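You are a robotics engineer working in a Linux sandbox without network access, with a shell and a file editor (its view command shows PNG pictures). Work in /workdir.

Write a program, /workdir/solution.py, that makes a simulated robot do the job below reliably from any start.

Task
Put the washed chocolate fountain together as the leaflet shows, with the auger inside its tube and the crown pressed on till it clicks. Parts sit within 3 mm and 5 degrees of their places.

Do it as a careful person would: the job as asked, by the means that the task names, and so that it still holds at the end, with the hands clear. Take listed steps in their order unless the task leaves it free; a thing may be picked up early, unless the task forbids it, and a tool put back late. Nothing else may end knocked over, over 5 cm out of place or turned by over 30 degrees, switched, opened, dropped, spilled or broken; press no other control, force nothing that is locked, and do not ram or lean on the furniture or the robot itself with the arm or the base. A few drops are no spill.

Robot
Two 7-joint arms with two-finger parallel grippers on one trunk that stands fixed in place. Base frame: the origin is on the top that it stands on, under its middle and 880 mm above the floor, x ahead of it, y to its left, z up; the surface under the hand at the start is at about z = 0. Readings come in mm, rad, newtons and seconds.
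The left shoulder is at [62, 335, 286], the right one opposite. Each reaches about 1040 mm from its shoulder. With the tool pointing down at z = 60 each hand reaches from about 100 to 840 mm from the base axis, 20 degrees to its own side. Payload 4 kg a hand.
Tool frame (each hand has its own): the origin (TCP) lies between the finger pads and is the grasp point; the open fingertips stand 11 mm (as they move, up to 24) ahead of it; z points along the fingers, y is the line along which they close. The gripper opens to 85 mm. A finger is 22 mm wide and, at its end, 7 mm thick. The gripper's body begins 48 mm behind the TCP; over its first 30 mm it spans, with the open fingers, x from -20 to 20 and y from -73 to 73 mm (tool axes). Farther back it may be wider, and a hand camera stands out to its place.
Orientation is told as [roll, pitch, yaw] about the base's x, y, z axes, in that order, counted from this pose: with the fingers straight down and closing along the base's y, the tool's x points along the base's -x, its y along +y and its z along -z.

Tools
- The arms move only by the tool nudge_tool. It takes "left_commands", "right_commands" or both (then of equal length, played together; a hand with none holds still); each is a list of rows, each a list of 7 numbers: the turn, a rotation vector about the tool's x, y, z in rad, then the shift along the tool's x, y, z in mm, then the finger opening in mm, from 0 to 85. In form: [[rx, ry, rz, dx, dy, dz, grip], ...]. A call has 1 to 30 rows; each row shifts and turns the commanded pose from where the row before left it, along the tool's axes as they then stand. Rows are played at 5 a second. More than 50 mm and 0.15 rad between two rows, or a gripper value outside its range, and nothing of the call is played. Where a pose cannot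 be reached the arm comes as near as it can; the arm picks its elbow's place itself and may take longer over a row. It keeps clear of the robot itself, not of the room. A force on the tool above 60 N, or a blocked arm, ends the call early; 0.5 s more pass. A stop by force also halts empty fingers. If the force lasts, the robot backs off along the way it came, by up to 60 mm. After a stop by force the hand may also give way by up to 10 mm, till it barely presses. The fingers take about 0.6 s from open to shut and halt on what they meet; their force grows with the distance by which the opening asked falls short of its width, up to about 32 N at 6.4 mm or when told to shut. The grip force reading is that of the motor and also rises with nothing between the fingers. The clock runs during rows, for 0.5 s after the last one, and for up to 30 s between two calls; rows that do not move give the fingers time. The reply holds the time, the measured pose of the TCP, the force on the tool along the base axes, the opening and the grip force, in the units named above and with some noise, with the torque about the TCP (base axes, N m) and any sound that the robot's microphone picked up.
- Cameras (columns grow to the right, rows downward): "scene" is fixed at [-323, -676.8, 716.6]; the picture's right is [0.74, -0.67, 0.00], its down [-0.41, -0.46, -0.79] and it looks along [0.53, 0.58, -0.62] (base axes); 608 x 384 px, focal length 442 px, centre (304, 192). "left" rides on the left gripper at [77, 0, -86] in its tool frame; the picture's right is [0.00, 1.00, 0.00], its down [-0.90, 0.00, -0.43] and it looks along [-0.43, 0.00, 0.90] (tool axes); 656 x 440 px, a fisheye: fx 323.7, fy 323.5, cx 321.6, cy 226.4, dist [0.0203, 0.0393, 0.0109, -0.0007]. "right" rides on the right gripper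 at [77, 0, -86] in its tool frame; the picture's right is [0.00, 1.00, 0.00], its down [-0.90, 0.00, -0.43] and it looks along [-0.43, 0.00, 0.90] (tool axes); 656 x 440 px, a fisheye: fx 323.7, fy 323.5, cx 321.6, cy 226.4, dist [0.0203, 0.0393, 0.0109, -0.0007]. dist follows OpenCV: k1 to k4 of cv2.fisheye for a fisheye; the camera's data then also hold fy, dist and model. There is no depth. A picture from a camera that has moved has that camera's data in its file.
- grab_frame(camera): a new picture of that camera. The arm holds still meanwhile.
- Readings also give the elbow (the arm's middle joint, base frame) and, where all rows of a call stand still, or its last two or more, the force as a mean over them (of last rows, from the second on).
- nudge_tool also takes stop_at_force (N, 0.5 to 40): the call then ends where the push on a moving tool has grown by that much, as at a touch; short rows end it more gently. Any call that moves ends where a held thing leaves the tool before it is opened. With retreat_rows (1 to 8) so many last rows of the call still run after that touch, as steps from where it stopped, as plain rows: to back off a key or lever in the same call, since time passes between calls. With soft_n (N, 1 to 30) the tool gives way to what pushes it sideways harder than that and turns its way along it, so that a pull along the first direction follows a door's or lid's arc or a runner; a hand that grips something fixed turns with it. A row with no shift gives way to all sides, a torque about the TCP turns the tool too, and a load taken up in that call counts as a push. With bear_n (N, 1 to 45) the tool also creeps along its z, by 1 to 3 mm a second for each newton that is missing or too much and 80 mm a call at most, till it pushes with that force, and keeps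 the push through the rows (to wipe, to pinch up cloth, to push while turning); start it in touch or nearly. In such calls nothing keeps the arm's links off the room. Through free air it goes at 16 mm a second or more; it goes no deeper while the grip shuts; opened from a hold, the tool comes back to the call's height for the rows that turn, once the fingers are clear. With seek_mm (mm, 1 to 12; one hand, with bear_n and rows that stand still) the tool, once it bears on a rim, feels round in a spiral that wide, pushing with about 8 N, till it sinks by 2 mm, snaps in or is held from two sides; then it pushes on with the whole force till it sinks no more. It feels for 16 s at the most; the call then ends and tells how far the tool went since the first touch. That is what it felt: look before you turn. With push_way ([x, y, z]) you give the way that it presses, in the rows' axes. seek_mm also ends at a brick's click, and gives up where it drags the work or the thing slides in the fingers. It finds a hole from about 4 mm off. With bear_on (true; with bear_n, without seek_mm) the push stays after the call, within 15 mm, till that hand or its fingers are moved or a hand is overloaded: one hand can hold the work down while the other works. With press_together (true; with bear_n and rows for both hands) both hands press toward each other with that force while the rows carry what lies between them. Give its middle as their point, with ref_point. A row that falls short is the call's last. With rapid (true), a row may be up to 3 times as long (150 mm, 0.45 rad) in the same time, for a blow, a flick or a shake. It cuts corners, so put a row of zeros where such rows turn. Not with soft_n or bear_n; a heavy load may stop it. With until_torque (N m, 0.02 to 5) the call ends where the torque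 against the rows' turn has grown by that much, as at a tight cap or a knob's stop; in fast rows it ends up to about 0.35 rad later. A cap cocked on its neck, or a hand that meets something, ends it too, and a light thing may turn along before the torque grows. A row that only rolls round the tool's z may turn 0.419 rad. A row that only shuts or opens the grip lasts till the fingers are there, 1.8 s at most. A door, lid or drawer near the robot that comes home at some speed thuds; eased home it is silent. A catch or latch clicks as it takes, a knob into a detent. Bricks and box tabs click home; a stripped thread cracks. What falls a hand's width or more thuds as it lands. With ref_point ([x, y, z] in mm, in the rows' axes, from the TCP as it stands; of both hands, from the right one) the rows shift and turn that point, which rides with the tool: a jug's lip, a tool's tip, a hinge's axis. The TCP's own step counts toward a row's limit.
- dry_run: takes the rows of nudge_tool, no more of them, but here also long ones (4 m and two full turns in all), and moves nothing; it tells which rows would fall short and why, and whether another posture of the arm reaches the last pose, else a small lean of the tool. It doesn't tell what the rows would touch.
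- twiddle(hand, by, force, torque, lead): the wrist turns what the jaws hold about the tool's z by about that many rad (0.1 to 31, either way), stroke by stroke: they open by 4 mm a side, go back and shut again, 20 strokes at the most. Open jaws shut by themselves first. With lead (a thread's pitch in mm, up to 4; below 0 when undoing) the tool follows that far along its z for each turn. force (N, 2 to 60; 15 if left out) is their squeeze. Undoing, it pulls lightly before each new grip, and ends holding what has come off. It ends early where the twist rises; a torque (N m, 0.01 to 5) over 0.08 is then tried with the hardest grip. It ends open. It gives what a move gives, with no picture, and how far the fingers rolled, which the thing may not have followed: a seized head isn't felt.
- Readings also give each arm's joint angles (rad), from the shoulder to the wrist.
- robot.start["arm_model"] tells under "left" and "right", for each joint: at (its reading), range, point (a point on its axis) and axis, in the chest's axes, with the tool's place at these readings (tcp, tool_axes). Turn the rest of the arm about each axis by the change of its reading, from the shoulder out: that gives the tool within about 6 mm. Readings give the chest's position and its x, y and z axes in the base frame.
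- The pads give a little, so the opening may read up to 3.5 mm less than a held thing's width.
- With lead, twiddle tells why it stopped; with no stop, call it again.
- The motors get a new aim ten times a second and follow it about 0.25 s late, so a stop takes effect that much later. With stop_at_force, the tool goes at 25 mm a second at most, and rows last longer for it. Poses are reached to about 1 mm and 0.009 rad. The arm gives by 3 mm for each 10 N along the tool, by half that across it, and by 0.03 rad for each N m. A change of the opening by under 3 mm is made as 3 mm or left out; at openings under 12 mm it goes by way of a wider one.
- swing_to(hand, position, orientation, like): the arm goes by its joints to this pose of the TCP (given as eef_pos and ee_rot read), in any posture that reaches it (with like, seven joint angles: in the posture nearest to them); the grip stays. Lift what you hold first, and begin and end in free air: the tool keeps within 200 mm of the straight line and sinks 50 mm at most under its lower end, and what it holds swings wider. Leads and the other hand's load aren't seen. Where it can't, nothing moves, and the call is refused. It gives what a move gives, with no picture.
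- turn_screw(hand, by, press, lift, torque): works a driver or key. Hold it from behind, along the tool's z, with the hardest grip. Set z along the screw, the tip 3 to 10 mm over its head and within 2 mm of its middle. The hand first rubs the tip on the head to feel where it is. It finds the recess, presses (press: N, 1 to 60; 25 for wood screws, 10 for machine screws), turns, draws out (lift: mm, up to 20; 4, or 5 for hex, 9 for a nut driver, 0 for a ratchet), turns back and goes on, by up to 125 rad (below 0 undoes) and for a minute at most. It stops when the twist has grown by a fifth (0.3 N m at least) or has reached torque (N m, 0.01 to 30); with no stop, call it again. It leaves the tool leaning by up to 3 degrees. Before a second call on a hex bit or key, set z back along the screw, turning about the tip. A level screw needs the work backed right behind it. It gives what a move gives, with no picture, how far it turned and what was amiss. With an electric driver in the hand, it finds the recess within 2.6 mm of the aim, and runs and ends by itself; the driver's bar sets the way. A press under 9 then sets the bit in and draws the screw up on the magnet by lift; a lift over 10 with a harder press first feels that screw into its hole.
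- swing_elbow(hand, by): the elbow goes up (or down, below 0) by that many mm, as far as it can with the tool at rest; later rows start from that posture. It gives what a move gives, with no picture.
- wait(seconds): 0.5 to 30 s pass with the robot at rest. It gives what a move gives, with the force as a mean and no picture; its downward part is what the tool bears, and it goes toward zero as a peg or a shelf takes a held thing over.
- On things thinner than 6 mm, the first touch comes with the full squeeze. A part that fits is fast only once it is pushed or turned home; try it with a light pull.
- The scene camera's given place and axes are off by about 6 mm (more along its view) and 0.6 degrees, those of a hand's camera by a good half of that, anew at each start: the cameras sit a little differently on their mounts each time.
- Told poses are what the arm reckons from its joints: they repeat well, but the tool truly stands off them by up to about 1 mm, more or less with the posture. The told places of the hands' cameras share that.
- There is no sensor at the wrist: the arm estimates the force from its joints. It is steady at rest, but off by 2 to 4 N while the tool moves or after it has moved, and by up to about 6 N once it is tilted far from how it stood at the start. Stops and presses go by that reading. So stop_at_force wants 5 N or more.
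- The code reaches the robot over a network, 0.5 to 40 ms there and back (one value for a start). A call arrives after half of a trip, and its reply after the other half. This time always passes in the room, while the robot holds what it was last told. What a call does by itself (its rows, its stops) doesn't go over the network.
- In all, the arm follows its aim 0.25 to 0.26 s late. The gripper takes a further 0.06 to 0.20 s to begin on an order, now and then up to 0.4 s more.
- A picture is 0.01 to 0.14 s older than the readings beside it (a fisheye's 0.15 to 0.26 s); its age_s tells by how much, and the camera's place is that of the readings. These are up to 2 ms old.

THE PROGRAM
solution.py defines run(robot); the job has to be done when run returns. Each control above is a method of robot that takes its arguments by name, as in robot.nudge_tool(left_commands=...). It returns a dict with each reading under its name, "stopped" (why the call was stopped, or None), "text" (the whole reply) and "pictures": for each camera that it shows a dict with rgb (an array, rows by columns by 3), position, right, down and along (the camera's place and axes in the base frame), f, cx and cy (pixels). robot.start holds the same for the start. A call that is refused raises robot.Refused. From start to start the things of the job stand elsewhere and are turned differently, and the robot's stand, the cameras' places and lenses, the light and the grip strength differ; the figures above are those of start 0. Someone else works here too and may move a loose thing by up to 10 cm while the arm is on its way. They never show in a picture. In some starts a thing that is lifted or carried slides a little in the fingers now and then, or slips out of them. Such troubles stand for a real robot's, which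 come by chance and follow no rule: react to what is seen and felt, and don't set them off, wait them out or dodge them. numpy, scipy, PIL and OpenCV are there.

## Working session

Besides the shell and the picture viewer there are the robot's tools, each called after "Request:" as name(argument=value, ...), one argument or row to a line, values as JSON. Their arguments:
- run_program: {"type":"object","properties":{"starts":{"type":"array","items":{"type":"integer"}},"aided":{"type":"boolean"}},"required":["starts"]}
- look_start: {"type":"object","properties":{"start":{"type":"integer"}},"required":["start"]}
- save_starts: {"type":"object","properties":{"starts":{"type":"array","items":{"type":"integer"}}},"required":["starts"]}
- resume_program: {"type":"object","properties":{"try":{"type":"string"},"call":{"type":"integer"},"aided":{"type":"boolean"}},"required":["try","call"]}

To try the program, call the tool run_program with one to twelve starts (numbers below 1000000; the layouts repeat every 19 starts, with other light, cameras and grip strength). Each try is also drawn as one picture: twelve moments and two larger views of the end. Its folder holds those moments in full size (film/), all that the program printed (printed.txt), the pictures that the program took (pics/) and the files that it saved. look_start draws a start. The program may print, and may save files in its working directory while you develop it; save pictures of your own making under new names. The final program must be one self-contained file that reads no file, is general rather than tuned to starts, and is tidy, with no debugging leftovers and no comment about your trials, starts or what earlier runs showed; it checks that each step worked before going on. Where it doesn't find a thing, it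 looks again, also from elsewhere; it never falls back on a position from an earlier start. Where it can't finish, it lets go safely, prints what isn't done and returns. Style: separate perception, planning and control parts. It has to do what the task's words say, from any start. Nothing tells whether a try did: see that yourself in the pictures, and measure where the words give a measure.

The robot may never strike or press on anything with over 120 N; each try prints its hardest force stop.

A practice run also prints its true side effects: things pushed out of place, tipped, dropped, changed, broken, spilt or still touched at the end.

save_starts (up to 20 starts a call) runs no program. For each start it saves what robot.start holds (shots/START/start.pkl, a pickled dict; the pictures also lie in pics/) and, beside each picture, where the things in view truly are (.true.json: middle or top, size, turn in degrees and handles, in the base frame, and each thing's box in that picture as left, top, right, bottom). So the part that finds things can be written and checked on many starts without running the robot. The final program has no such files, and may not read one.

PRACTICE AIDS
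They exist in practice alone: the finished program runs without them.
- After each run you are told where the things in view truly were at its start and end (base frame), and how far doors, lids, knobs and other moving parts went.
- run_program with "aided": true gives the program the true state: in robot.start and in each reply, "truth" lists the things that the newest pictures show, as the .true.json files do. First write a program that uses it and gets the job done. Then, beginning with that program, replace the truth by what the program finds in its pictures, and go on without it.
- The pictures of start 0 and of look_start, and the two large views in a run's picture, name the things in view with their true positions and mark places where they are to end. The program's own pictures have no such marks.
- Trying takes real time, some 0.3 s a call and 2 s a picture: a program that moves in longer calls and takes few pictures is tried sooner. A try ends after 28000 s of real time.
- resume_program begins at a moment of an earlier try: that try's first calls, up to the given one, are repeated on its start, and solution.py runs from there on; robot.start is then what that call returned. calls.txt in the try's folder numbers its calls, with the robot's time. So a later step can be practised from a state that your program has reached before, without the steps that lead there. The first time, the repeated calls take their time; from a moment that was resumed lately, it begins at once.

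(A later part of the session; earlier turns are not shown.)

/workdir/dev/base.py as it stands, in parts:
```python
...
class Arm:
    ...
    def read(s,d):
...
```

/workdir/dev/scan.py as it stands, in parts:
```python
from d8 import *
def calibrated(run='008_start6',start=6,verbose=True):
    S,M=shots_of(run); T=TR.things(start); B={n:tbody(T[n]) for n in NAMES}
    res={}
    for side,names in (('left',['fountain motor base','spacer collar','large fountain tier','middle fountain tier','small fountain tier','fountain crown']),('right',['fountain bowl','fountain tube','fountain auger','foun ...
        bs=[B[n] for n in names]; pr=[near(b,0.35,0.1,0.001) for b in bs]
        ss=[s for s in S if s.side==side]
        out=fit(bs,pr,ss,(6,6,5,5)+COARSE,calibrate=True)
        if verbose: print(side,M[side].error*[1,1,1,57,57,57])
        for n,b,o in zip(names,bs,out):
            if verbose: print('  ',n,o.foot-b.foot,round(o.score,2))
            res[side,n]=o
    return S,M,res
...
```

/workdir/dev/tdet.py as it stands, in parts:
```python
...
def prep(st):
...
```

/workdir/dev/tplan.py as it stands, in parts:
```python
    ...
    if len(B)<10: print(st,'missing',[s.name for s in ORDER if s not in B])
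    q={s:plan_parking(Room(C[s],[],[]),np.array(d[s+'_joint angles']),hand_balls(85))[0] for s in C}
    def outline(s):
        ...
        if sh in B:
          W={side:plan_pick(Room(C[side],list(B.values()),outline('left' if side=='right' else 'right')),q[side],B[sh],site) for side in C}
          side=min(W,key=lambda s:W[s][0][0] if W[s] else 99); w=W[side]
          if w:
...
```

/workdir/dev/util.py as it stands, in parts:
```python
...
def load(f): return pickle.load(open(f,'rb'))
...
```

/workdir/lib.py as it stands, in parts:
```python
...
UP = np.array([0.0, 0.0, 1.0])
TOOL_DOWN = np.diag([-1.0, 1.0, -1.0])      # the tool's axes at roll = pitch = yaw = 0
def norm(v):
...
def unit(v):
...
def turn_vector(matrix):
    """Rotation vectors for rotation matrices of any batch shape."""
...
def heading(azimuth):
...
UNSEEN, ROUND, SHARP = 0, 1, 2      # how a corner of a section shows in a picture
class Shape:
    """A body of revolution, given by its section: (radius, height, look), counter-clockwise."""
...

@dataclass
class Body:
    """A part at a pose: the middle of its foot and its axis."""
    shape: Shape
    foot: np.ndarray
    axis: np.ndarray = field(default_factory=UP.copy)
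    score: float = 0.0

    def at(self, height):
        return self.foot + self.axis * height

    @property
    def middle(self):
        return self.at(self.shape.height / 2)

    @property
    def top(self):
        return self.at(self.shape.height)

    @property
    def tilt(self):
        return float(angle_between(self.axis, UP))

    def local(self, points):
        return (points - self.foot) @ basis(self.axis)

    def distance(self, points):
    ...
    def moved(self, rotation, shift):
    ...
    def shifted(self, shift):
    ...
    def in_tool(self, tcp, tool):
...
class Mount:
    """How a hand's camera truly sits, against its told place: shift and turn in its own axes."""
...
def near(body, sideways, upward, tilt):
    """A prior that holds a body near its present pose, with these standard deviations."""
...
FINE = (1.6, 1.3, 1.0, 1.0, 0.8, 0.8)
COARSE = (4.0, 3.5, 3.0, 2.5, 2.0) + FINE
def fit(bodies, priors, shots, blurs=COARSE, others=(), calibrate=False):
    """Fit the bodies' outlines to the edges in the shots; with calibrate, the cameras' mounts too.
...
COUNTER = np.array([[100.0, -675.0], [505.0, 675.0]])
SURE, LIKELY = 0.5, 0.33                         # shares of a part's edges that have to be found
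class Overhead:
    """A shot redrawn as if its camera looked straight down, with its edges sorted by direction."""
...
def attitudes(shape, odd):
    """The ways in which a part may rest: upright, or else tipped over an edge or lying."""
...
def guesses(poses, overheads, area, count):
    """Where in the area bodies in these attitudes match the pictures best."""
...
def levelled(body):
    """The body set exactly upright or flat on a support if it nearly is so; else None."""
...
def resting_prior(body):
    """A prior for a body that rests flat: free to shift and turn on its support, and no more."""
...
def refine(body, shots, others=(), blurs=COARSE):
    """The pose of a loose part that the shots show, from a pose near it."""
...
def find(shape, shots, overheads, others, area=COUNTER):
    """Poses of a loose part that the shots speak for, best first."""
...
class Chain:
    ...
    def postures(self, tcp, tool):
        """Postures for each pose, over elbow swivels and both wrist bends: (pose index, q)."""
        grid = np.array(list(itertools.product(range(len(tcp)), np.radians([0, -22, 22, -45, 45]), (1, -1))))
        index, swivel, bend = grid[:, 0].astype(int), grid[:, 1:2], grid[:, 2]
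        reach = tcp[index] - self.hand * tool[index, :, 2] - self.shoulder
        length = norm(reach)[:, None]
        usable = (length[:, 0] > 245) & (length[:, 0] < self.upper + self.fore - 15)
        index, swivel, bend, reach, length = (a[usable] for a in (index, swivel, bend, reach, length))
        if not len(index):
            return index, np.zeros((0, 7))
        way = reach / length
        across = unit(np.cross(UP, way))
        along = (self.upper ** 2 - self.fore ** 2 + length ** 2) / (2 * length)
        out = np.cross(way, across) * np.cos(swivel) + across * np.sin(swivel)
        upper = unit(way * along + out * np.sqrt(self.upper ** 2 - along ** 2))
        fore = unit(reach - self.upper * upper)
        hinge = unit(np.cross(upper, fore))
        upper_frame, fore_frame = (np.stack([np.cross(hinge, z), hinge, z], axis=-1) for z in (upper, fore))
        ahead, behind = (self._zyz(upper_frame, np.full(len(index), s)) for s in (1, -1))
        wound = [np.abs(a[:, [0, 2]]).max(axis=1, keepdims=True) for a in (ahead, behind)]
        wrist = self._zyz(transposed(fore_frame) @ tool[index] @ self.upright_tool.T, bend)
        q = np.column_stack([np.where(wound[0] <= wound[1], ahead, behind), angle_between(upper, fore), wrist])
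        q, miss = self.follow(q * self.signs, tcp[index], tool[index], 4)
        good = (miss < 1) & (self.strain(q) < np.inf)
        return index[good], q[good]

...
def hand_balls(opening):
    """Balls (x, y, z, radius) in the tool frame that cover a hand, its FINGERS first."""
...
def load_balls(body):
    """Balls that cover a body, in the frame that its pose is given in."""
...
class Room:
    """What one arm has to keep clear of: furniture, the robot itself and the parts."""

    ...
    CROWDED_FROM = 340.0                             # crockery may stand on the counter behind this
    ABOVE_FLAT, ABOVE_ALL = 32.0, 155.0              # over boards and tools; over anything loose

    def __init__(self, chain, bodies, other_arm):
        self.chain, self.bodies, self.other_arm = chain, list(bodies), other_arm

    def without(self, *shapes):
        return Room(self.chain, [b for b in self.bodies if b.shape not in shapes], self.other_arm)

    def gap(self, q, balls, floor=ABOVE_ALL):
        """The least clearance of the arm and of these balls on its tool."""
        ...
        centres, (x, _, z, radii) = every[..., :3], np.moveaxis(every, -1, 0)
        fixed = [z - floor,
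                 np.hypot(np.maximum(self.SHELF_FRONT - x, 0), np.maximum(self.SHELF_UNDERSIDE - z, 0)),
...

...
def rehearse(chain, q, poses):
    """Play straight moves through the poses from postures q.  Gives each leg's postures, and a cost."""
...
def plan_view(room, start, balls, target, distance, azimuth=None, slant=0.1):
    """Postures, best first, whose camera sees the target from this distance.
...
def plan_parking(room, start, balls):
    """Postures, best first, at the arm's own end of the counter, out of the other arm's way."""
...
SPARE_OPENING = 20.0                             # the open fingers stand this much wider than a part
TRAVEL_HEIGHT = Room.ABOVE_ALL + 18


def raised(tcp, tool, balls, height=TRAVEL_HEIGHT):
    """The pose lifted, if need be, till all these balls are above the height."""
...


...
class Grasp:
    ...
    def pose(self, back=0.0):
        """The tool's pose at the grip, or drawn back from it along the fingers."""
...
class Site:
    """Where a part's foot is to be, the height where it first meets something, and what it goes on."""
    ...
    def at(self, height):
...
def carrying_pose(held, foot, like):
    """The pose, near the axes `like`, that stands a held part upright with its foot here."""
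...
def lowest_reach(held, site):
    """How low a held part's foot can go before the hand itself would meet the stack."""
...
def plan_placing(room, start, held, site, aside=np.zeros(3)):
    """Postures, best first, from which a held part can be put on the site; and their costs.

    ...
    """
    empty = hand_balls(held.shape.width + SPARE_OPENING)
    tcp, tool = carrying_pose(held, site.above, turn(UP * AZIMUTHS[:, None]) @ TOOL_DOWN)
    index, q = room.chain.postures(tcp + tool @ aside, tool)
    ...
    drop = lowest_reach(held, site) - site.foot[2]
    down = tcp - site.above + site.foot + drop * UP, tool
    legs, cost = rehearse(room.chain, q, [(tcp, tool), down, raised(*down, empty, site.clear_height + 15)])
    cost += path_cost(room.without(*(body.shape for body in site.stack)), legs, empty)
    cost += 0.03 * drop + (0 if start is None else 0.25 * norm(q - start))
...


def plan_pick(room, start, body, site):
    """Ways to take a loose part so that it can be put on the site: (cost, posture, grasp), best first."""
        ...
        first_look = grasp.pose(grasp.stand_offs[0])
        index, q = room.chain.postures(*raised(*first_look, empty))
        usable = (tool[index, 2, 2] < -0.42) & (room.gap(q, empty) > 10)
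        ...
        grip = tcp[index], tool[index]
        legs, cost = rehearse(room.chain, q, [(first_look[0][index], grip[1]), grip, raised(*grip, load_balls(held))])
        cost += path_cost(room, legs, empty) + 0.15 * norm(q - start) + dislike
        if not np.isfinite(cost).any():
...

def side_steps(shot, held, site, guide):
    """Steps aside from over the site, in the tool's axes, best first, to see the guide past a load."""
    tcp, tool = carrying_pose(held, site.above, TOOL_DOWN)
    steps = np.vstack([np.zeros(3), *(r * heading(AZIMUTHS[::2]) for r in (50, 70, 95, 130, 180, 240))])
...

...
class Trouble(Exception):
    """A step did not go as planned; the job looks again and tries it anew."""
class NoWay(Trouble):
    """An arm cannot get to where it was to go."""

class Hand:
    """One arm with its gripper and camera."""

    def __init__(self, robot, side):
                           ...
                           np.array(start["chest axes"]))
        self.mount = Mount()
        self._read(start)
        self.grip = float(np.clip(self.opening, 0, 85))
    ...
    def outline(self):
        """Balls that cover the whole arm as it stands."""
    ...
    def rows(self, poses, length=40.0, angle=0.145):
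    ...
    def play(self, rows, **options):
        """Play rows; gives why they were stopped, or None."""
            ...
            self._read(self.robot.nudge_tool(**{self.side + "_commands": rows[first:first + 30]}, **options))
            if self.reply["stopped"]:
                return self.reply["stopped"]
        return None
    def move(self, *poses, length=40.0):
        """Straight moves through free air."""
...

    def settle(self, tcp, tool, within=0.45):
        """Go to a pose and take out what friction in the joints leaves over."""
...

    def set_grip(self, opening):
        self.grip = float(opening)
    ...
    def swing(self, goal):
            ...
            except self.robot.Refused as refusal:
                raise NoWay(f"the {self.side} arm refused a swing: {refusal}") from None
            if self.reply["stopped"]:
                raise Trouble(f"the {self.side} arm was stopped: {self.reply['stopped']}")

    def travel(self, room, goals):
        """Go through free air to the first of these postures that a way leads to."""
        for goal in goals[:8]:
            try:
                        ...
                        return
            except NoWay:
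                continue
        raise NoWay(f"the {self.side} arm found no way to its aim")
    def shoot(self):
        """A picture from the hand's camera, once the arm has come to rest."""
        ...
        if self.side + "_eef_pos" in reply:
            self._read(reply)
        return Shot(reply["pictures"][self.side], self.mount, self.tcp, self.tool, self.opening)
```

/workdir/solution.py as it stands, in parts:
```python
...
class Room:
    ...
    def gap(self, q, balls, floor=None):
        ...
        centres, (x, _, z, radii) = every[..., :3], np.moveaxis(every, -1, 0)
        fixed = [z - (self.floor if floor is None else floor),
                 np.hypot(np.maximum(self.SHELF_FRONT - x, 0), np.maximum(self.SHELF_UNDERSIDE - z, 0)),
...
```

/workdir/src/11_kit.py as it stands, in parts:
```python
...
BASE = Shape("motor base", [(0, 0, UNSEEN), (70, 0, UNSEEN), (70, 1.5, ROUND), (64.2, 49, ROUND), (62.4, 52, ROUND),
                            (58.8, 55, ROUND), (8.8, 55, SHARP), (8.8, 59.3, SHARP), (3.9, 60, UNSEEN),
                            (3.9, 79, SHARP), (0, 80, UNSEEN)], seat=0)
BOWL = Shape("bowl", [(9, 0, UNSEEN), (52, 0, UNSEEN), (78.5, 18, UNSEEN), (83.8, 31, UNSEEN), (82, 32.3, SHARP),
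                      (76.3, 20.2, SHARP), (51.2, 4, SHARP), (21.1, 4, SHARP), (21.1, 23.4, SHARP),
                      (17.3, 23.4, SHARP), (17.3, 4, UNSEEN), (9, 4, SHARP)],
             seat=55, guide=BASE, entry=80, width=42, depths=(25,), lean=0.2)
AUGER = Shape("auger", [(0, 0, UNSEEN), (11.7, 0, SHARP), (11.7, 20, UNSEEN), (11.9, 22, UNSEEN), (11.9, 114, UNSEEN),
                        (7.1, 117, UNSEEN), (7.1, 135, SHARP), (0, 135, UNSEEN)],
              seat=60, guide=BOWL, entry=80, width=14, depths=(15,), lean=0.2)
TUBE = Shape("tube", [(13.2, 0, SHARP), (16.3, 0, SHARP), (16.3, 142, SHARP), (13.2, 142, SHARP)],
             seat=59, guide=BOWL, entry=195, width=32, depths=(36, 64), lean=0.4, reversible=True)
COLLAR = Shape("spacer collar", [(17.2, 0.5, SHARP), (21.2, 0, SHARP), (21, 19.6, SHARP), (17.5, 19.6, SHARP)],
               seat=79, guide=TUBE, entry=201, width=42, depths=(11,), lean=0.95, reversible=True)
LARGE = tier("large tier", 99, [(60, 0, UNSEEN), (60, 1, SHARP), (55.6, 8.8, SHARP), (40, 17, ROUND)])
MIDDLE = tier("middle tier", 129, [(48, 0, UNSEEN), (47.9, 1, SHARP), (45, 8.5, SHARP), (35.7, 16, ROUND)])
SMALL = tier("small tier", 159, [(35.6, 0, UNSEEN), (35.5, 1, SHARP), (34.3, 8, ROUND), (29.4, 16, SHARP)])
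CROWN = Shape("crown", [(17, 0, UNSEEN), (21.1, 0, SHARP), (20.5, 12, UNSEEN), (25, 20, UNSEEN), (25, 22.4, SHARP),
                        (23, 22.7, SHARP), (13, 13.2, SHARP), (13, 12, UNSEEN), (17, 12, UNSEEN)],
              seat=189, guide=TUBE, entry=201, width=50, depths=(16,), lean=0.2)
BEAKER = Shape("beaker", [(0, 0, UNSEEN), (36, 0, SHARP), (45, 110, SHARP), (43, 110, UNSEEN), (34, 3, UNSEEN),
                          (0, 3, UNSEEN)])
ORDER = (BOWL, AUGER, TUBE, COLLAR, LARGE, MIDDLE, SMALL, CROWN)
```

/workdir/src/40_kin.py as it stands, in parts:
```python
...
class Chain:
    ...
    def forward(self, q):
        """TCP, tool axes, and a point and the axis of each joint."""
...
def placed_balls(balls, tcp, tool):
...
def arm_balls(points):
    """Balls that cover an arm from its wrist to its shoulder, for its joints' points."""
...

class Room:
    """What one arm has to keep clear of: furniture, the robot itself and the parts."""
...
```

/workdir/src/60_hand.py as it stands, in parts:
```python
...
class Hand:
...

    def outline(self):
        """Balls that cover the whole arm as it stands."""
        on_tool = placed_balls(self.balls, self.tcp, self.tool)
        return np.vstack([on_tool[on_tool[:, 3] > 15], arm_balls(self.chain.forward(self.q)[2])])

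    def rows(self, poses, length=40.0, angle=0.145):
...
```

View /workdir/v/a.png

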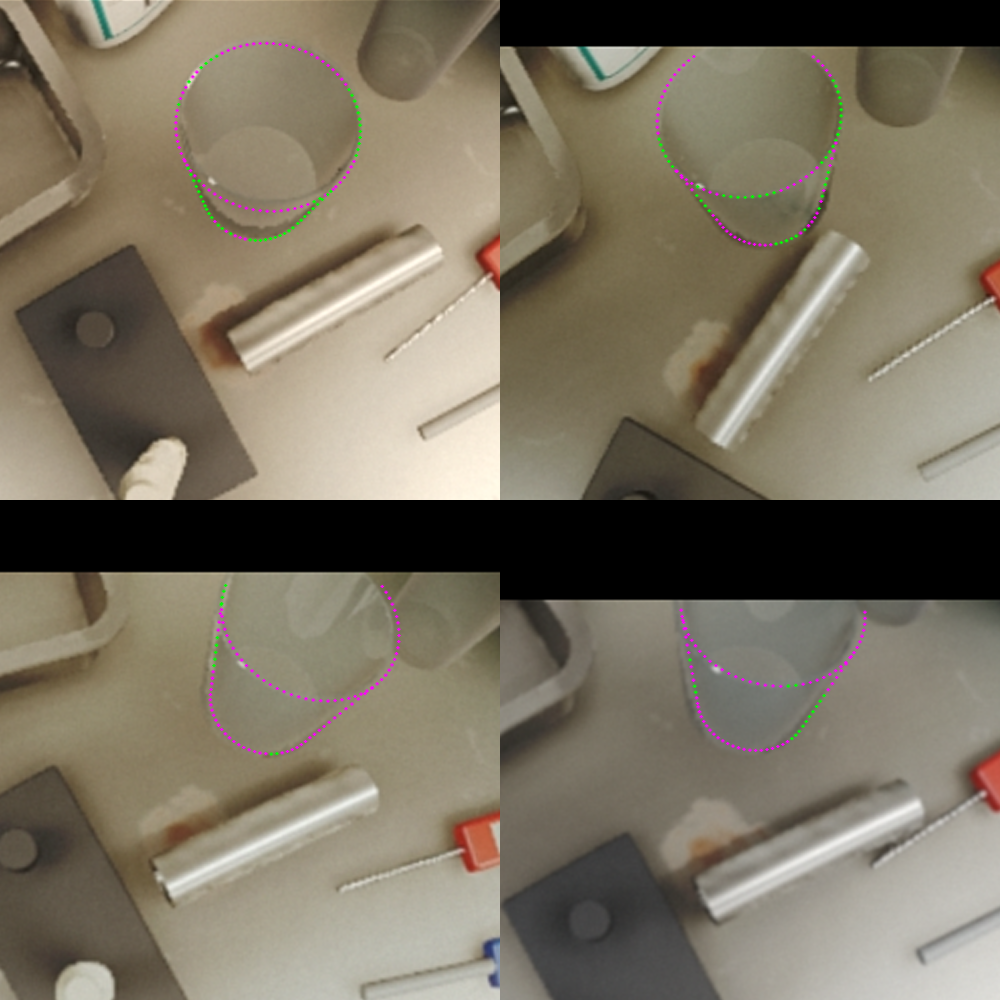

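```bash
cd /workdir; cat > dev/tbeak.py <<'EOF'
from tdet import *
for st in map(int,sys.argv[1:]):
    S,M,T=prep(st); t0=time.time()
    b=guesses(attitudes(BASE,False)[:1],[Overhead(S[1])],COUNTER,1)[0]
    b,=fit([b],[resting_prior(b)],S,(7,6,5)+COARSE,calibrate=True)
    S=S[4:6]; O=[Overhead(s) for s in S]
    G=guesses(attitudes(BEAKER,False)[:1],O,np.array([[360.,-700],[520,-300]]),5)
    c=np.array(T['beaker']['centre'])
    R=[fit([g],[resting_prior(g)],S)[0] for g in G]
    print(st,c,' | '.join(f"{'**' if norm(q.middle-c)<15 else ''}{g.score:.3f} {q.score:.2f} ({q.middle[0]:.0f},{q.middle[1]:.0f})" for g,q in zip(G,R)))
    if st in (7,11,0):
        e=[]
        for rb in (32,34,36,38):
          for rt in (43,45):
            sh=Shape('b',[(0,0,UNSEEN),(rb,0,SHARP),(rt,110,SHARP),(rt-2,110,UNSEEN),(rb-2,3,UNSEEN),(0,3,UNSEEN)]); g=Body(sh,c*[1,1,0.]); e.append(f'{rb},{rt}:{fit([g],[resting_prior(g)],S)[0].score:.2f}')
        print('   ',*e)
EOF
(python dev/tbeak.py 0 1 2 3 4 5 6 7 > /tmp/a.txt 2>&1 &  python dev/tbeak.py 8 9 10 11 12 13 14 16 > /tmp/b.txt 2>&1; wait); cat /tmp/a.txt /tmp/b.txt
```

```text
0 [ 450. -560.   55.] **0.069 0.28 (451,-562) | 0.039 0.16 (492,-373) | 0.038 0.10 (375,-411) | 0.038 0.10 (497,-393) | 0.037 0.09 (361,-481)
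    32,43:0.19 32,45:0.21 34,43:0.25 34,45:0.24 36,43:0.21 36,45:0.28 38,43:0.24 38,45:0.31
1 [ 450. -560.   55.] **0.077 0.23 (452,-562) | 0.039 0.10 (360,-365) | 0.035 0.06 (399,-454) | 0.032 0.11 (424,-365) | 0.031 0.08 (401,-383)
2 [ 450. -560.   55.] **0.075 0.22 (451,-561) | 0.032 0.09 (366,-497) | 0.030 0.07 (388,-496) | 0.028 0.13 (381,-653) | 0.027 0.12 (491,-371)
3 [ 450. -560.   55.] **0.050 0.21 (450,-561) | 0.040 0.06 (363,-458) | 0.033 0.07 (385,-506) | 0.030 0.11 (487,-384) | 0.029 0.10 (364,-344)
4 [ 400. -510.   55.] **0.200 0.40 (402,-512) | 0.042 0.12 (471,-459) | 0.039 0.11 (456,-347) | 0.038 0.12 (484,-305) | 0.036 0.08 (395,-423)
5 [ 400. -610.   55.] **0.086 0.31 (401,-612) | 0.044 0.12 (372,-477) | 0.038 0.08 (459,-346) | 0.034 0.12 (469,-447) | 0.034 0.10 (455,-416)
6 [ 400. -510.   55.] **0.127 0.28 (403,-513) | 0.049 0.14 (381,-322) | 0.042 0.11 (484,-305) | 0.042 0.12 (473,-462) | 0.041 0.10 (381,-355)
7 [ 400. -510.   55.] **0.165 0.33 (401,-509) | 0.043 0.14 (373,-460) | 0.039 0.12 (484,-303) | 0.035 0.08 (359,-492) | 0.035 0.09 (501,-328)
    32,43:0.32 32,45:0.32 34,43:0.30 34,45:0.31 36,43:0.29 36,45:0.33 38,43:0.37 38,45:0.40
8 [ 457. -478.   55.] **0.160 0.35 (458,-480) | 0.038 0.11 (360,-497) | 0.036 0.25 (490,-590) | 0.036 0.10 (426,-484) | 0.033 0.09 (495,-304)
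9 [ 450. -560.   55.] **0.068 0.29 (452,-560) | 0.035 0.11 (413,-377) | 0.032 0.07 (428,-330) | 0.031 0.09 (388,-497) | 0.028 0.10 (363,-497)
10 [ 450. -560.   55.] **0.084 0.28 (452,-560) | 0.054 0.14 (413,-349) | 0.040 0.13 (359,-448) | 0.040 0.11 (413,-403) | 0.038 0.10 (373,-356)
11 [ 450. -560.   55.] **0.097 0.28 (451,-560) | 0.043 0.13 (380,-476) | 0.034 0.10 (412,-374) | 0.034 0.11 (402,-470) | 0.030 0.11 (411,-402)
    32,43:0.17 32,45:0.21 34,43:0.22 34,45:0.23 36,43:0.24 36,45:0.28 38,43:0.25 38,45:0.27
12 [ 450. -560.   55.] **0.089 0.29 (450,-561) | 0.029 0.08 (387,-388) | 0.028 0.06 (386,-499) | 0.027 0.05 (393,-459) | 0.027 0.07 (365,-499)
13 [ 400. -510.   55.] **0.204 0.39 (402,-511) | 0.051 0.10 (360,-482) | 0.042 0.12 (470,-459) | 0.041 0.11 (484,-305) | 0.039 0.11 (384,-379)
14 [ 450. -560.   55.] **0.090 0.27 (450,-560) | 0.033 0.08 (363,-359) | 0.031 0.09 (429,-473) | 0.028 0.14 (382,-658) | 0.026 0.08 (380,-477)
16 [ 450. -560.   55.] **0.070 0.24 (450,-561) | 0.039 0.07 (390,-420) | 0.039 0.13 (374,-517) | 0.037 0.08 (397,-491) | 0.032 0.13 (378,-492)
```

```bash
cd /workdir; python - <<'EOF'
def sub(f,a,b,n=1):
    s=open(f).read(); assert a in s,(f,a); open(f,'w').write(s.replace(a,b) if n==0 else s.replace(a,b,n))
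sub('src/11_kit.py','(36, 0, SHARP), (45, 110','(39, 0, SHARP), (45, 110')
sub('src/11_kit.py','(34, 3, UNSEEN)','(37, 3, UNSEEN)')
sub('src/40_kin.py','''    ABOVE_FLAT, ABOVE_ALL = 32.0, 155.0              # over boards and tools; over anything loose

    def __init__(self, chain, bodies, other_arm):
        self.chain, self.bodies, self.other_arm = chain, list(bodies), other_arm

    def without(self, *shapes):
        return Room(self.chain, [b for b in self.bodies if b.shape not in shapes], self.other_arm)

    def gap(self, q, balls, floor=ABOVE_ALL):''','''    ABOVE_FLAT, ABOVE_LOW, ABOVE_ALL = 32.0, 90.0, 155.0    # over boards; low parts; anything loose

    def __init__(self, chain, bodies, other_arm, floor):
        self.chain, self.bodies, self.other_arm, self.floor = chain, list(bodies), other_arm, floor
        self.travel_height = floor + 18

    def without(self, *shapes):
        return Room(self.chain, [b for b in self.bodies if b.shape not in shapes], self.other_arm, self.floor)

    def gap(self, q, balls, floor=None):''')
sub('src/40_kin.py','z - floor,','z - (self.floor if floor is None else floor),')
f='src/46_transfer.py'
sub(f,'TRAVEL_HEIGHT = Room.ABOVE_ALL + 18\n','')
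sub(f,'height=TRAVEL_HEIGHT','height')
sub(f,'''    @property
    def above(self):
        return self.at(max(self.entry + 18, TRAVEL_HEIGHT))

    @property
    def clear_height(self):
        return max([TRAVEL_HEIGHT] + [body.top[2] + 25 for body in self.stack])
''','''    def above(self, room):
        return self.at(max(self.entry + 18, room.travel_height))
''')
sub(f,'carrying_pose(held, site.above, turn','carrying_pose(held, site.above(room), turn')
sub(f,'tcp - site.above + site.foot','tcp - site.above(room) + site.foot')
sub(f,'''    legs, cost = rehearse(room.chain, q, [(tcp, tool), down, raised(*down, empty, site.clear_height + 15)])
''','''    clear = max(site.above(room)[2], site.foot[2] + held.shape.height + 25)
    legs, cost = rehearse(room.chain, q, [(tcp, tool), down, raised(*down, empty, clear)])
''')
sub(f,'raised(*first_look, empty)','raised(*first_look, empty, room.travel_height)')
sub(f,'''        legs, cost = rehearse(room.chain, q, [(first_look[0][index], grip[1]), grip, raised(*grip, load_balls(held))])
''','''        lifted = raised(*grip, load_balls(held), room.travel_height)
        legs, cost = rehearse(room.chain, q, [(first_look[0][index], grip[1]), grip, lifted])
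''')
sub(f,'def side_steps(shot, held, site, guide):','def side_steps(shot, held, above, guide):')
sub(f,'carrying_pose(held, site.above, TOOL_DOWN)','carrying_pose(held, above, TOOL_DOWN)')
f='dev/tplan.py'
sub(f,'Room(C[s],[],[])','Room(C[s],[],[],155)')
sub(f,"outline('left' if side=='right' else 'right'))","outline('left' if side=='right' else 'right'),155 if sh in (BOWL,AUGER) else 90)")
sub(f,"W[s][0][0] if W[s]","W[s][0][0]+1.2*((s=='left')!=(B[sh].middle[1]>0)) if W[s]")

f='src/60_hand.py'
sub(f,'''        self.mount = Mount()
''','''        self.sign = np.sign(self.chain.shoulder[1])
        self.mount = Mount()
        self.load = None                             # the part that it holds, in the tool frame
        self.parked = False
''')
sub(f,'''    @property
    def balls(self):
        return hand_balls(self.opening)
''','''    def _check(self):
        if self.load and abs(self.opening - self.load.shape.width) > 6:
            raise Slipped(f"the {self.load.shape.name} slipped out of the {self.side} hand")

    @property
    def carried(self):
        return self.load.moved(self.tool, self.tcp)

    @property
    def balls(self):
        return np.vstack([hand_balls(self.opening), *([load_balls(self.load)] if self.load else [])])
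''')
sub(f,'''class Hand:''','''class Slipped(Trouble):
    """A part has left the hand that held it."""


class Hand:''')
sub(f,'''            if self.reply["stopped"]:
                return self.reply["stopped"]''','''            self._check()
            if self.reply["stopped"]:
                return self.reply["stopped"]''')
sub(f,'''from None
            if self.reply["stopped"]:''','''from None
            self._check()
            if self.reply["stopped"]:''')
s=open(f).read()
a=s.index('    def settle('); b=s.index('    def set_grip(')
s=s[:a]+'''    def ease_down(self, tcp, tool):
        """Come down on a pose in short steps, each taking out what joint friction left over."""
        for height in (8, 5, 3, 1.5, 0, -0.5, -1):
            self.move((tcp + height * UP, tool), length=20.0)
            note('ease', height, self.tcp - tcp, np.degrees(turn_vector(self.tool @ tool.T)))  #dbg
            if height <= 0 and norm((self.tcp - tcp)[:2]) < 0.4:
                break

    def feel(self, shift, length, force=6.0):
        """Shift in rows of this length till the tool meets something; gives whether it did."""
        start = self.tcp  #dbg
        stopped = self.play(self.rows([(self.tcp + shift, self.tool)], length), stop_at_force=force)
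        note('feel', shift, '->', self.tcp - start, 'F', self.force, bool(stopped))  #dbg
        if stopped and "changed by as much" not in stopped:
            raise Trouble(f"the {self.side} hand was stopped: {stopped}")
        return bool(stopped)

    def rise(self, height):
        """Go straight up till the hand and its load are above this height."""
        tcp, tool = raised(self.tcp, self.tool, self.balls, height)
        if tcp[2] > self.tcp[2] + 1:
            self.move((self.tcp + UP * min(24, tcp[2] - self.tcp[2]) / 2, tool), (tcp, tool), length=24.0)

'''+s[b:]
s=s.replace('''        """Go through free air to the first of these postures that a way leads to."""
        for goal in goals[:8]:''','''        """Go through free air to the first of these postures that a way leads to; gives its index."""
        self.parked = False
        for index, goal in enumerate(goals[:8]):''').replace('''                        return
            except NoWay''','''                        return index
            except NoWay''')
s=s.replace('''            self._read(reply)
        return Shot''','''            self._read(reply)
            self._check()
        return Shot''')
open(f,'w').write(s)
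EOF
cat > src/50_scene.py <<'EOF'


class Scene:
    """What is known of the counter: the fountain so far, the loose parts and what else stands near."""

    def __init__(self):
        self.stack, self.loose, self.crockery = [], {}, []

    @property
    def bodies(self):
        return [*self.stack, *self.loose.values(), *self.crockery]

    def others(self, shape):
        return [body for body in self.bodies if body.shape is not shape]

    def in_stack(self, shape):
        return next((body for body in self.stack if body.shape is shape), None)

    def floor(self, but=None):
        """How high the hands keep on their ways: over all that is loose, wherever it may be put."""
        placed = {body.shape for body in self.stack}
        tall = any(shape not in placed and shape is not but for shape in (AUGER, TUBE))
        return Room.ABOVE_ALL if tall else Room.ABOVE_LOW

    def site(self, shape):
        """The place of a part in the fountain."""
        middle = self.in_stack(shape.guide).top
        return Site(np.array([middle[0], middle[1], shape.seat]), shape.entry, list(self.stack))
EOF
cat > src/62_arms.py <<'EOF'


class Arms:
    """Both arms: one works while the other waits at its own end of the counter."""

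    def __init__(self, robot, scene):
        self.scene = scene
        self.hands = [Hand(robot, "left"), Hand(robot, "right")]

    def other(self, hand):
        return self.hands[hand is self.hands[0]]

    def room(self, hand, shape=None):
        """The room of a hand that is to deal with this part."""
        other = self.other(hand)
        shape = shape or (hand.load and hand.load.shape)
        return Room(hand.chain, self.scene.bodies, other.outline(), self.scene.floor(shape))

    def draw_back(self):
        """Bring the hands out from under the shelf."""
        for hand in self.hands:
            if hand.tcp[0] > 270:
                hand.move((np.r_[270, hand.tcp[1:]], hand.tool))

    def park(self, hand):
        if not hand.parked:
            room = self.room(hand)
            hand.travel(room, plan_parking(room, hand.q, hand.balls))
            hand.parked = True

    def use(self, hand, shape=None):
        """Clear the way for a hand; gives its room."""
        self.park(self.other(hand))
        return self.room(hand, shape)

    def look(self, target, distance, azimuth=None, slant=0.1, hand=None):
        """A shot of the target by this hand, or else by the nearer empty one; None if out of reach."""
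        hand = hand or min(self.hands, key=lambda h: (bool(h.load), -h.sign * target[1]))
        self.use(hand)
        room = Room(hand.chain, self.scene.bodies, self.other(hand).outline(), Room.ABOVE_ALL)
        try:
            hand.rise(room.travel_height)
            hand.travel(room, plan_view(room, hand.q, hand.balls, np.asarray(target, float), distance, azimuth, slant))
        except NoWay:
            return None
        return hand.shoot()

    def looks(self, target, distance, azimuths, slant=0.1, hand=None):
        return list(filter(None, (self.look(target, distance, azimuth, slant, hand) for azimuth in azimuths)))
EOF
cat > src/64_scout.py <<'EOF'


class Scout:
    """Moves the cameras about to find things, and keeps the scene up to date."""

    FAR, CLOSE = 400.0, 290.0

    def __init__(self, arms, scene):
        self.arms, self.scene = arms, scene

    def sweep(self, hand, turned=0.0):
        """Shots that cover a hand's half of the counter."""
        shots = [self.arms.look((300, y * hand.sign, 0), self.FAR, (azimuth + turned) * hand.sign, hand=hand)
                 for y, azimuth in ((520, 0.4), (340, 0.0), (130, -0.3))]
        return list(filter(None, shots))

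    def calibrate(self, hand, base, shots):
        """Look at the motor base from two sides, and learn from it how the hand's camera sits."""
        shots += self.arms.looks(base.middle, self.CLOSE, hand.sign * np.array([-1.7, 0.4]), hand=hand)
        return fit([base], [resting_prior(base)], shots, (7, 6, 5) + COARSE, calibrate=True)[0]

    def find_base(self):
        """Sweep the counter with both hands and find the motor base; gives the shots."""
        shots = []
        for turned, (first, second) in ((0.0, self.arms.hands), (0.9, self.arms.hands[::-1])):
            shots += self.sweep(first, turned)
            for guess in guesses(attitudes(BASE, False)[:1], [Overhead(shot) for shot in shots], COUNTER, 2):
                base = self.calibrate(first, guess, shots)
                note('base', guess.score, base)  #dbg
                if base.score > LIKELY:
                    shots += self.sweep(second, turned)
                    self.scene.stack = [self.calibrate(second, base, shots)]
                    return shots
                for hand in self.arms.hands:
                    hand.mount.error = np.zeros(6)
        raise Trouble("the motor base was not found")

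    def survey(self):
        """Find everything, and learn how the cameras sit."""
        shots = self.find_base()
        overheads = [Overhead(shot) for shot in shots]
        for shape in (BOWL, LARGE, MIDDLE, SMALL, CROWN, COLLAR):
            self.choose(shape, find(shape, shots, overheads, self.scene.bodies))
        bodies = self.scene.bodies
        priors = [resting_prior(body) if levelled(body) else near(body, 10, 4, 0.15) for body in bodies]
        base, *loose = fit(bodies, priors, shots, (2.5, 2) + FINE, calibrate=True)
        self.scene.stack, self.scene.loose = [base], {body.shape: body for body in loose}
        note('calibrated', base, *loose, *[hand.mount.error * [1, 1, 1, 57, 57, 57] for hand in self.arms.hands])  #dbg
        overheads = [Overhead(shot) for shot in shots]
        self.scene.crockery = find_beaker(shots, overheads)
        note('beaker', *self.scene.crockery)  #dbg
        for shape in (TUBE, AUGER):
            self.choose(shape, find(shape, shots, overheads, self.scene.bodies))

    def choose(self, shape, candidates):
        """Take one of these for the part, after a closer look unless it is sure; gives whether it did."""
        note('candidates', *candidates)  #dbg
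        best = None
        for body in candidates[:3]:
            if body.score < SURE:
                shots = self.arms.looks(body.middle, self.CLOSE, (-0.8, 0.8), 0.3)
                found = find(shape, shots, [Overhead(shot) for shot in shots], self.scene.others(shape),
                             around(body.middle, 80))
                note('  closer', *found)  #dbg
                body = found[0] if found else replace(body, score=0.0)
            if body.score > (best.score if best else LIKELY):
                best = body
            if body.score > SURE:
                break
        if best:
            self.scene.loose[shape] = best
        return bool(best)

    def search(self, shape, last_seen=None):
        """Find a loose part anew: first near where it was last seen, then all over the counter."""
        self.scene.loose.pop(shape, None)

        def among(shots, area):
            overheads = [Overhead(shot) for shot in shots]
            return self.choose(shape, find(shape, shots, overheads, self.scene.others(shape), area))

        if last_seen is not None:
            spot = last_seen * [1, 1, 0]
            if among(self.arms.looks(spot, self.FAR, (-0.7, 0.7)), around(spot, 200)):
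                return
        side = 0 if last_seen is None else last_seen[1]
        for turned, hand in itertools.product((0.9, -0.9), sorted(self.arms.hands, key=lambda h: -h.sign * side)):
            if among(self.sweep(hand, turned), COUNTER):
                return
        raise Trouble(f"the {shape.name} was not found")

    def see_load(self, hand):
        """Take a shot and learn from it how the hand holds its part; gives the shot."""
        shot, carried = hand.shoot(), hand.carried
        seen, = fit([carried], [held_prior(carried, hand.tcp, hand.tool)], [shot])
        note('load', seen, 'change', (seen.foot - carried.foot) @ hand.tool, np.degrees((seen.axis - carried.axis) @ hand.tool))  #dbg
        if seen.score > 0.25:
            hand.load = seen.in_tool(hand.tcp, hand.tool)
        shot.carried = [hand.carried]
        return shot

    def see_stack(self, shots, guide):
        """Learn from shots just where the fountain and its guiding part stand; False if elsewhere."""
        stack = self.scene.stack
        marker = stack[:2][-1]
        seen, = fit([marker], [near(marker, 10, 0.7, 0.003)], shots, (6, 5) + COARSE, self.scene.others(marker.shape))
        note('marker', seen, seen.foot - marker.foot)  #dbg
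        if seen.score < 0.25:
            return False
        stack[:] = [body.shifted((seen.foot - marker.foot) * [1, 1, 0]) for body in stack]
        index = [body.shape for body in stack].index(guide)
        seen, = fit([stack[index]], [near(stack[index], 2, 0.7, 0.008)], shots, COARSE[2:], self.scene.others(guide))
        note('guide', seen, seen.top - stack[index].top)  #dbg
        if seen.score > 0.25:
            stack[index] = Body(guide, np.r_[seen.top[:2], guide.seat])
        return True
EOF
cat >> src/30_find.py <<'EOF'


def around(point, reach):
    return np.array([point[:2] - reach, point[:2] + reach])


def find_beaker(shots, overheads):
    """The beaker, if it stands at the back of the counter, as a list of obstacles."""
    rough = guesses(attitudes(BEAKER, False)[:1], overheads, COUNTER + [[250, 0], [0, 0]], 3)
    found = [fit([body], [resting_prior(body)], shots)[0] for body in rough]
    return [body for body in found if body.score > 0.19]


def held_prior(body, tcp, tool):
    """A prior for a part between the pads: they centre and square it, but it may slide and swing."""
    grip = (tcp + 15 * tool[:, 2] - body.foot) @ body.axis

    def prior(b):
        shift, swing = (b.at(grip) - body.at(grip)) @ tool, (b.axis - body.axis) @ tool
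        return np.r_[shift / [1.5, 1.0, 1.5], swing / [0.03, 0.01, 0.03]]
    return prior
EOF
cat > src/70_job.py <<'EOF'


SEARCH_STEPS = [np.zeros(3)] * 2 + [radius * heading(2.4 * k) for k, radius in enumerate(np.linspace(0.8, 2.6, 14))]


class Job:
    """Puts the fountain together, part by part."""

    def __init__(self, robot):
        self.scene = Scene()
        self.arms = Arms(robot, self.scene)
        self.scout = Scout(self.arms, self.scene)

    def plan(self, body, site):
        """The hand that takes a part best, and its ways to do it."""
        plans = []
        for hand in sorted(self.arms.hands, key=lambda h: -h.sign * body.middle[1]):
            if not plans or plans[0][0] > 2.5:
                ways = plan_pick(self.arms.use(hand, body.shape), hand.q, body, site)
                if ways:
                    plans.append((ways[0][0] + 1.5 * (hand.sign * body.middle[1] < 0), hand, ways))
        if not plans:
            raise NoWay(f"neither hand can take the {body.shape.name}")
        return min(plans, key=lambda plan: plan[0])[1:]

    def pick(self, shape, site):
        """Take a loose part and lift it; gives the hand."""
        hand, ways = self.plan(self.scene.loose[shape], site)
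        room = self.arms.use(hand, shape)
        hand.set_grip(shape.width + SPARE_OPENING)
        cost, _, grasp = ways[hand.travel(room, [way[1] for way in ways])]
        note('PICK', shape.name, hand.side, 'cost', cost, 'lean', grasp.lean, 'depth', grasp.depth, 'toward', grasp.toward)  #dbg
        shots = []
        for back in grasp.stand_offs:
            hand.move(grasp.pose(back), length=30.0)
            shots.append(hand.shoot())
            seen = refine(grasp.body, shots, self.scene.others(shape))
            note('seen', seen, seen.middle - grasp.body.middle)  #dbg
            if seen.score < 0.28 or norm(seen.middle - grasp.body.middle) > 12:
                raise Trouble(f"the {shape.name} is not where it was")
            grasp.body = self.scene.loose[shape] = seen
        hand.move(grasp.pose(back - 3))
        tcp, tool = grasp.pose()
        if hand.feel(tcp - hand.tcp, 5.0) and norm(hand.tcp - tcp) > 5:
            raise Trouble(f"the fingers met something on their way to the {shape.name}")
        note('at grip', (hand.tcp - tcp) @ tool)  #dbg
        if norm(hand.tcp - tcp) > 1.0:
            hand.move((tcp, tool))
        hand.set_grip(0)
        note('gripped', hand.opening, hand.force, (hand.tcp - tcp) @ tool)  #dbg
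        if abs(hand.opening - shape.width) > 4:
            raise Trouble(f"the fingers did not close on the {shape.name}")
        held = self.scene.loose.pop(shape).in_tool(hand.tcp, hand.tool)
        hand.load = Body(shape, held.foot * [1, 0, 1], unit(held.axis * [1, 0, 1]))
        hand.rise(room.travel_height)
        return hand

    def carry(self, hand):
        """Bring a held part over the fountain, looking at the fountain on the way."""
        shape = hand.load.shape
        shot = self.scout.see_load(hand)
        room, site = self.arms.use(hand), self.scene.site(shape)
        for aside in side_steps(shot, hand.load, site.above(room), self.scene.in_stack(shape.guide))[:8]:
            goals, costs = plan_placing(room, hand.q, hand.load, site, aside)
            if len(goals):
                break
        note('CARRY aside', aside, costs[:1])  #dbg
        hand.travel(room, goals)
        if not self.scout.see_stack([self.scout.see_load(hand)], shape.guide):
            raise Trouble("the fountain is not where it was")
        hand.move(carrying_pose(hand.load, self.scene.site(shape).above(room), hand.tool), length=25.0)

    def lower(self, hand, site):
        """Lower a held part onto its site, feeling round for the way in where it catches."""
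        shape, height = hand.load.shape, site.entry
        hand.move(carrying_pose(hand.load, site.at(height + 14), hand.tool), length=25.0)
        for step in SEARCH_STEPS:
            self.scout.see_load(hand)
            hand.ease_down(*carrying_pose(hand.load, site.at(height + 4) + step, hand.tool))
            lowest = lowest_reach(hand.load, site)
            end = lowest - 4 * (lowest < site.foot[2] + 1)
            for level, length in ((max(height - 6, end), 2.0), (end + 9, 5.0), (end, 2.0)):
                left = hand.carried.foot[2] - level
                if left > 1 and hand.feel(-left * UP, length):
                    break
            height = hand.carried.foot[2]
            note('LOWERED', shape.name, 'step', step, 'foot', hand.carried.foot - site.foot, 'lowest', lowest - site.foot[2])  #dbg
            if height < lowest + 2.5 or shape is CROWN and height < site.entry - 3:
                return
            hand.move((hand.tcp + 5 * UP, hand.tool))
        raise Trouble(f"the {shape.name} did not go onto its place")

    def let_go(self, hand, site):
        shape, hand.load = hand.load.shape, None
        hand.set_grip(shape.width + SPARE_OPENING)
        hand.rise(max(self.scene.floor(shape) + 18, site.entry + 18, site.foot[2] + shape.height + 25))

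    def fit_part(self, shape):
        hand = self.pick(shape, self.scene.site(shape))
        self.carry(hand)
        site = self.scene.site(shape)
        self.lower(hand, site)
        if shape is CROWN:
            for force in (10, 20, 30):
                hand.play([[0.0] * 6 + [hand.grip]] * 5, bear_n=force, push_way=(-UP @ hand.tool).tolist())
                note('bear', force, hand.carried.foot - site.foot, hand.force, hand.reply['text'][-300:])  #dbg
        self.let_go(hand, site)
        body = Body(shape, site.foot)
        shot = hand.shoot()
        seen, = fit([body], [near(body, 2, 4, 0.03)], [shot], COARSE, self.scene.stack)
        note('PLACED', seen, seen.foot - body.foot)  #dbg
        self.scene.stack.append(body)


def run(robot):
    job = Job(robot)
    job.arms.draw_back()
    job.scout.survey()
    for shape in ORDER:
        job.fit_part(shape)
    for hand in job.arms.hands:
        job.arms.park(hand)
EOF
cat > dev/dbg.py <<'EOF'

import pickle, traceback
np.set_printoptions(precision=1,suppress=True,linewidth=300)
_n=[0]; _log=open('log.txt','a'); _truth={}; _now=[0.]; _w0=time.time()
_NAMES={BASE:'fountain motor base',BOWL:'fountain bowl',AUGER:'fountain auger',TUBE:'fountain tube',COLLAR:'spacer collar',LARGE:'large fountain tier',MIDDLE:'middle fountain tier',SMALL:'small fountain tier',CROWN:'fountain crown',BEAKER:'beaker'}
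def _fmt(a):
    if isinstance(a,Body):
        t=_truth.get(_NAMES[a.shape]); e=''
        if t: e=' err'+_fmt(a.middle-t['centre'])+(f" T{t['tilt']}" if t['tilt'] else '')
        return f"<{a.shape.name[:3]} {a.score:.2f} {_fmt(a.middle)} t{np.degrees(a.tilt):.1f}{e}>"
    if isinstance(a,np.ndarray): return '['+','.join(f'{x:.1f}' for x in a.ravel())+']'
    if isinstance(a,float): return f'{a:.2f}'
    return str(a)
def note(*a):
    _log.write(f'{_now[0]:.0f} '+' '.join(map(_fmt,a))+'\n'); _log.flush()
_shoot=Hand.shoot
def _dshoot(self):
    s=_shoot(self); _n[0]+=1
    pickle.dump(dict(picture=s.picture,side=self.side,tcp=self.tcp,tool=self.tool,opening=self.opening,q=self.q,mount=self.mount.error.copy(),truth=self.reply.get('truth'),time=self.reply.get('time_s'),load=self.load and (self.load.shape.name,self.load.foot,self.load.axis),scene=[(b.shape.name,b.foot,b.axis) for b in _scene[0].bodies] if _scene else []),open(f'shot{_n[0]:03d}.pkl','wb'))
    note(f'  shot {_n[0]} {self.side} wall {time.time()-_w0:.0f}')
    return s
Hand.shoot=_dshoot
_scene=[]
_sinit=Scene.__init__
def _dsinit(self): _sinit(self); _scene[:]=[self]
Scene.__init__=_dsinit
def notes(reply):
    return [l[:170] for l in reply['text'].split('\n') if not any(l.startswith(k) for k in ('left_','right_','chest','time_s','hardest press','stops so far')) and 'allow a turn' not in l and 'changed by as much' not in l]
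_read=Hand._read
def _dread(self,reply):
    _read(self,reply); _now[0]=reply.get('time_s',_now[0])
    for t in reply.get('truth') or (): _truth[t['name']]=t
    n=[l for l in notes(reply) if 'picture' not in l and l.strip()]
    if n: note('  !',n)
Hand._read=_dread
_swing=Hand.swing
def _dswing(self,goal):
    t=self.reply['time_s']; q=self.q
    try: _swing(self,goal)
    except Trouble as e: note('  swing trouble',e,'from',q,'to',goal); raise
    note(f'  swing {self.side} {np.abs(goal-q).max():.2f} rad {self.reply["time_s"]-t:.1f}s')
Hand.swing=_dswing
_travel=Hand.travel
def _dtravel(self,room,goals):
    t=_now[0]; w=time.time(); q=self.q
    try: i=_travel(self,room,goals)
    except Trouble as e: note('  travel trouble',e,len(goals),'from',q); raise
    note(f'  travel {self.side} #{i} {np.abs(self.q-q).max():.2f} rad {_now[0]-t:.1f}s tcp',self.tcp,'q',self.q,'qerr',np.abs(self.q-goals[i]).max())
    return i
Hand.travel=_dtravel
_run=run
def run(robot):
    try: _run(robot)
    except Exception: note('CRASH',traceback.format_exc()[-900:]); print('CRASH',traceback.format_exc()[-200:])
    note('END wall',time.time()-_w0)
EOF
cat > build.sh <<'EOF'
#!/bin/sh
# lib.py: all with notes; solution.py: debug build, or with "final" the clean one
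cd /workdir; cat src/*.py > lib.py
if [ "$1" = final ]; then grep -v '#dbg$' lib.py > solution.py; else cat lib.py dev/dbg.py $1 > solution.py; fi
printf '\ndef note(*a): pass\n' >> lib.py
EOF
./build.sh; python -c "import ast;ast.parse(open('solution.py').read())"; python dev/tplan.py 7 8 11 16 0 4 1
```

```text
7: bow R1.5 l0.2| aug R1.9 l0.2| tub R3.7 l1.05| spa L2.6 l0.85| lar L3.0 l0.85| mid L1.6 l0.6| sma L1.5 l0.6| cro R0.8 l0.2| 3s
8: bow R2.0 l0.4| aug R2.0 l0.2| tub R5.1 l1.05| spa L2.4 l0.85| lar L3.4 l0.6 d14| mid L2.6 l0.6| sma L1.7 l0.6| cro R0.7 l0.2| 4s
11: bow R1.4 l0.2| aug R2.4 l0.6| tub L5.0 l1.05| spa L2.0 l0.85| lar L3.5 l0.6 d14| mid L2.3 l0.6| sma L1.3 l0.6| cro L1.4 l0.2| 3s
16: bow R1.7 l0.4| aug R2.0 l0.2| tub R4.5 l1.05| spa L2.2 l0.85| lar L3.4 l0.6 d14| mid L2.5 l0.6| sma L1.2 l0.6| cro L1.2 l0.2| 4s
0: bow R1.8 l0.4| aug R3.2 l0.6| tub R4.0 l1.05| spa L2.1 l0.85| lar L3.4 l0.6 d14| mid L2.7 l0.6| sma L1.2 l0.6| cro L1.4 l0.2| 4s
4: bow R1.8 l0.4| aug R2.1 l0.4| tub R3.4 l1.05| spa L2.1 l0.85| lar L2.7 l0.6 d14| mid L1.9 l0.6| sma L1.9 l0.6| cro R0.7 l0.2| 3s
1: bow R1.5 l0.2| aug R2.1 l0.4| tub R3.2 l0.85| spa L2.4 l0.85| lar L3.4 l0.6 d14| mid L2.7 l0.6| sma L1.4 l0.6| cro L2.3 l0.0| 4s
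```

```bash
cd /workdir; python - <<'EOF'
def sub(f,a,b,n=1):
    s=open(f).read(); assert a in s,(f,a); open(f,'w').write(s.replace(a,b) if n==0 else s.replace(a,b,n))
sub('src/60_hand.py','''    def outline(self):
        """Balls that cover the whole arm as it stands."""
        on_tool = placed_balls(self.balls, self.tcp, self.tool)
        return np.vstack([on_tool[on_tool[:, 3] > 15], arm_balls(self.chain.forward(self.q)[2])])
''','''    def outline(self, q):
        """Balls that cover the whole arm in a posture."""
        tcp, tool, points, _ = self.chain.forward(q)
        on_tool = placed_balls(self.balls, tcp, tool)
        return np.vstack([on_tool[on_tool[:, 3] > 11], arm_balls(points)])
''')
f='src/62_arms.py'
sub(f,'''        return Room(hand.chain, self.scene.bodies, other.outline(), self.scene.floor(shape))
''','''        return Room(hand.chain, self.scene.bodies, other.outline(other.q), self.scene.floor(shape))

    def cleared_room(self, hand, shape):
        """The same, as it will be once the other arm is parked."""
        room, other = self.room(hand, shape), self.other(hand)
        if not other.parked:
            for q in plan_parking(self.room(other), other.q, other.balls)[:1]:
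                room.other_arm = other.outline(q)
        return room
''')
sub(f,'''        self.use(hand)
        room = Room(hand.chain, self.scene.bodies, self.other(hand).outline(), Room.ABOVE_ALL)
''','''        room = replace(self.use(hand), floor=Room.ABOVE_ALL)
''')
sub('src/70_job.py','plan_pick(self.arms.use(hand, body.shape)','plan_pick(self.arms.cleared_room(hand, body.shape)')
f='src/40_kin.py'
sub(f,'class Room:','@dataclass\nclass Room:')
sub(f,'''    def __init__(self, chain, bodies, other_arm, floor):
        self.chain, self.bodies, self.other_arm, self.floor = chain, list(bodies), other_arm, floor
        self.travel_height = floor + 18

    def without(self, *shapes):
        return Room(self.chain, [b for b in self.bodies if b.shape not in shapes], self.other_arm, self.floor)
''','''    chain: Chain
    bodies: list
    other_arm: np.ndarray                            # balls that cover it
    floor: float                                     # how high the hand keeps on its ways

    @property
    def travel_height(self):
        return self.floor + 18

    def without(self, *shapes):
        return replace(self, bodies=[body for body in self.bodies if body.shape not in shapes])
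''')
EOF
./build.sh; python dev/tplan.py 0
```

```text
0: bow R1.8 l0.4| aug R3.2 l0.6| tub R4.0 l1.05| spa L2.1 l0.85| lar L3.4 l0.6 d14| mid L2.7 l0.6| sma L1.2 l0.6| cro L1.4 l0.2| 3s
```

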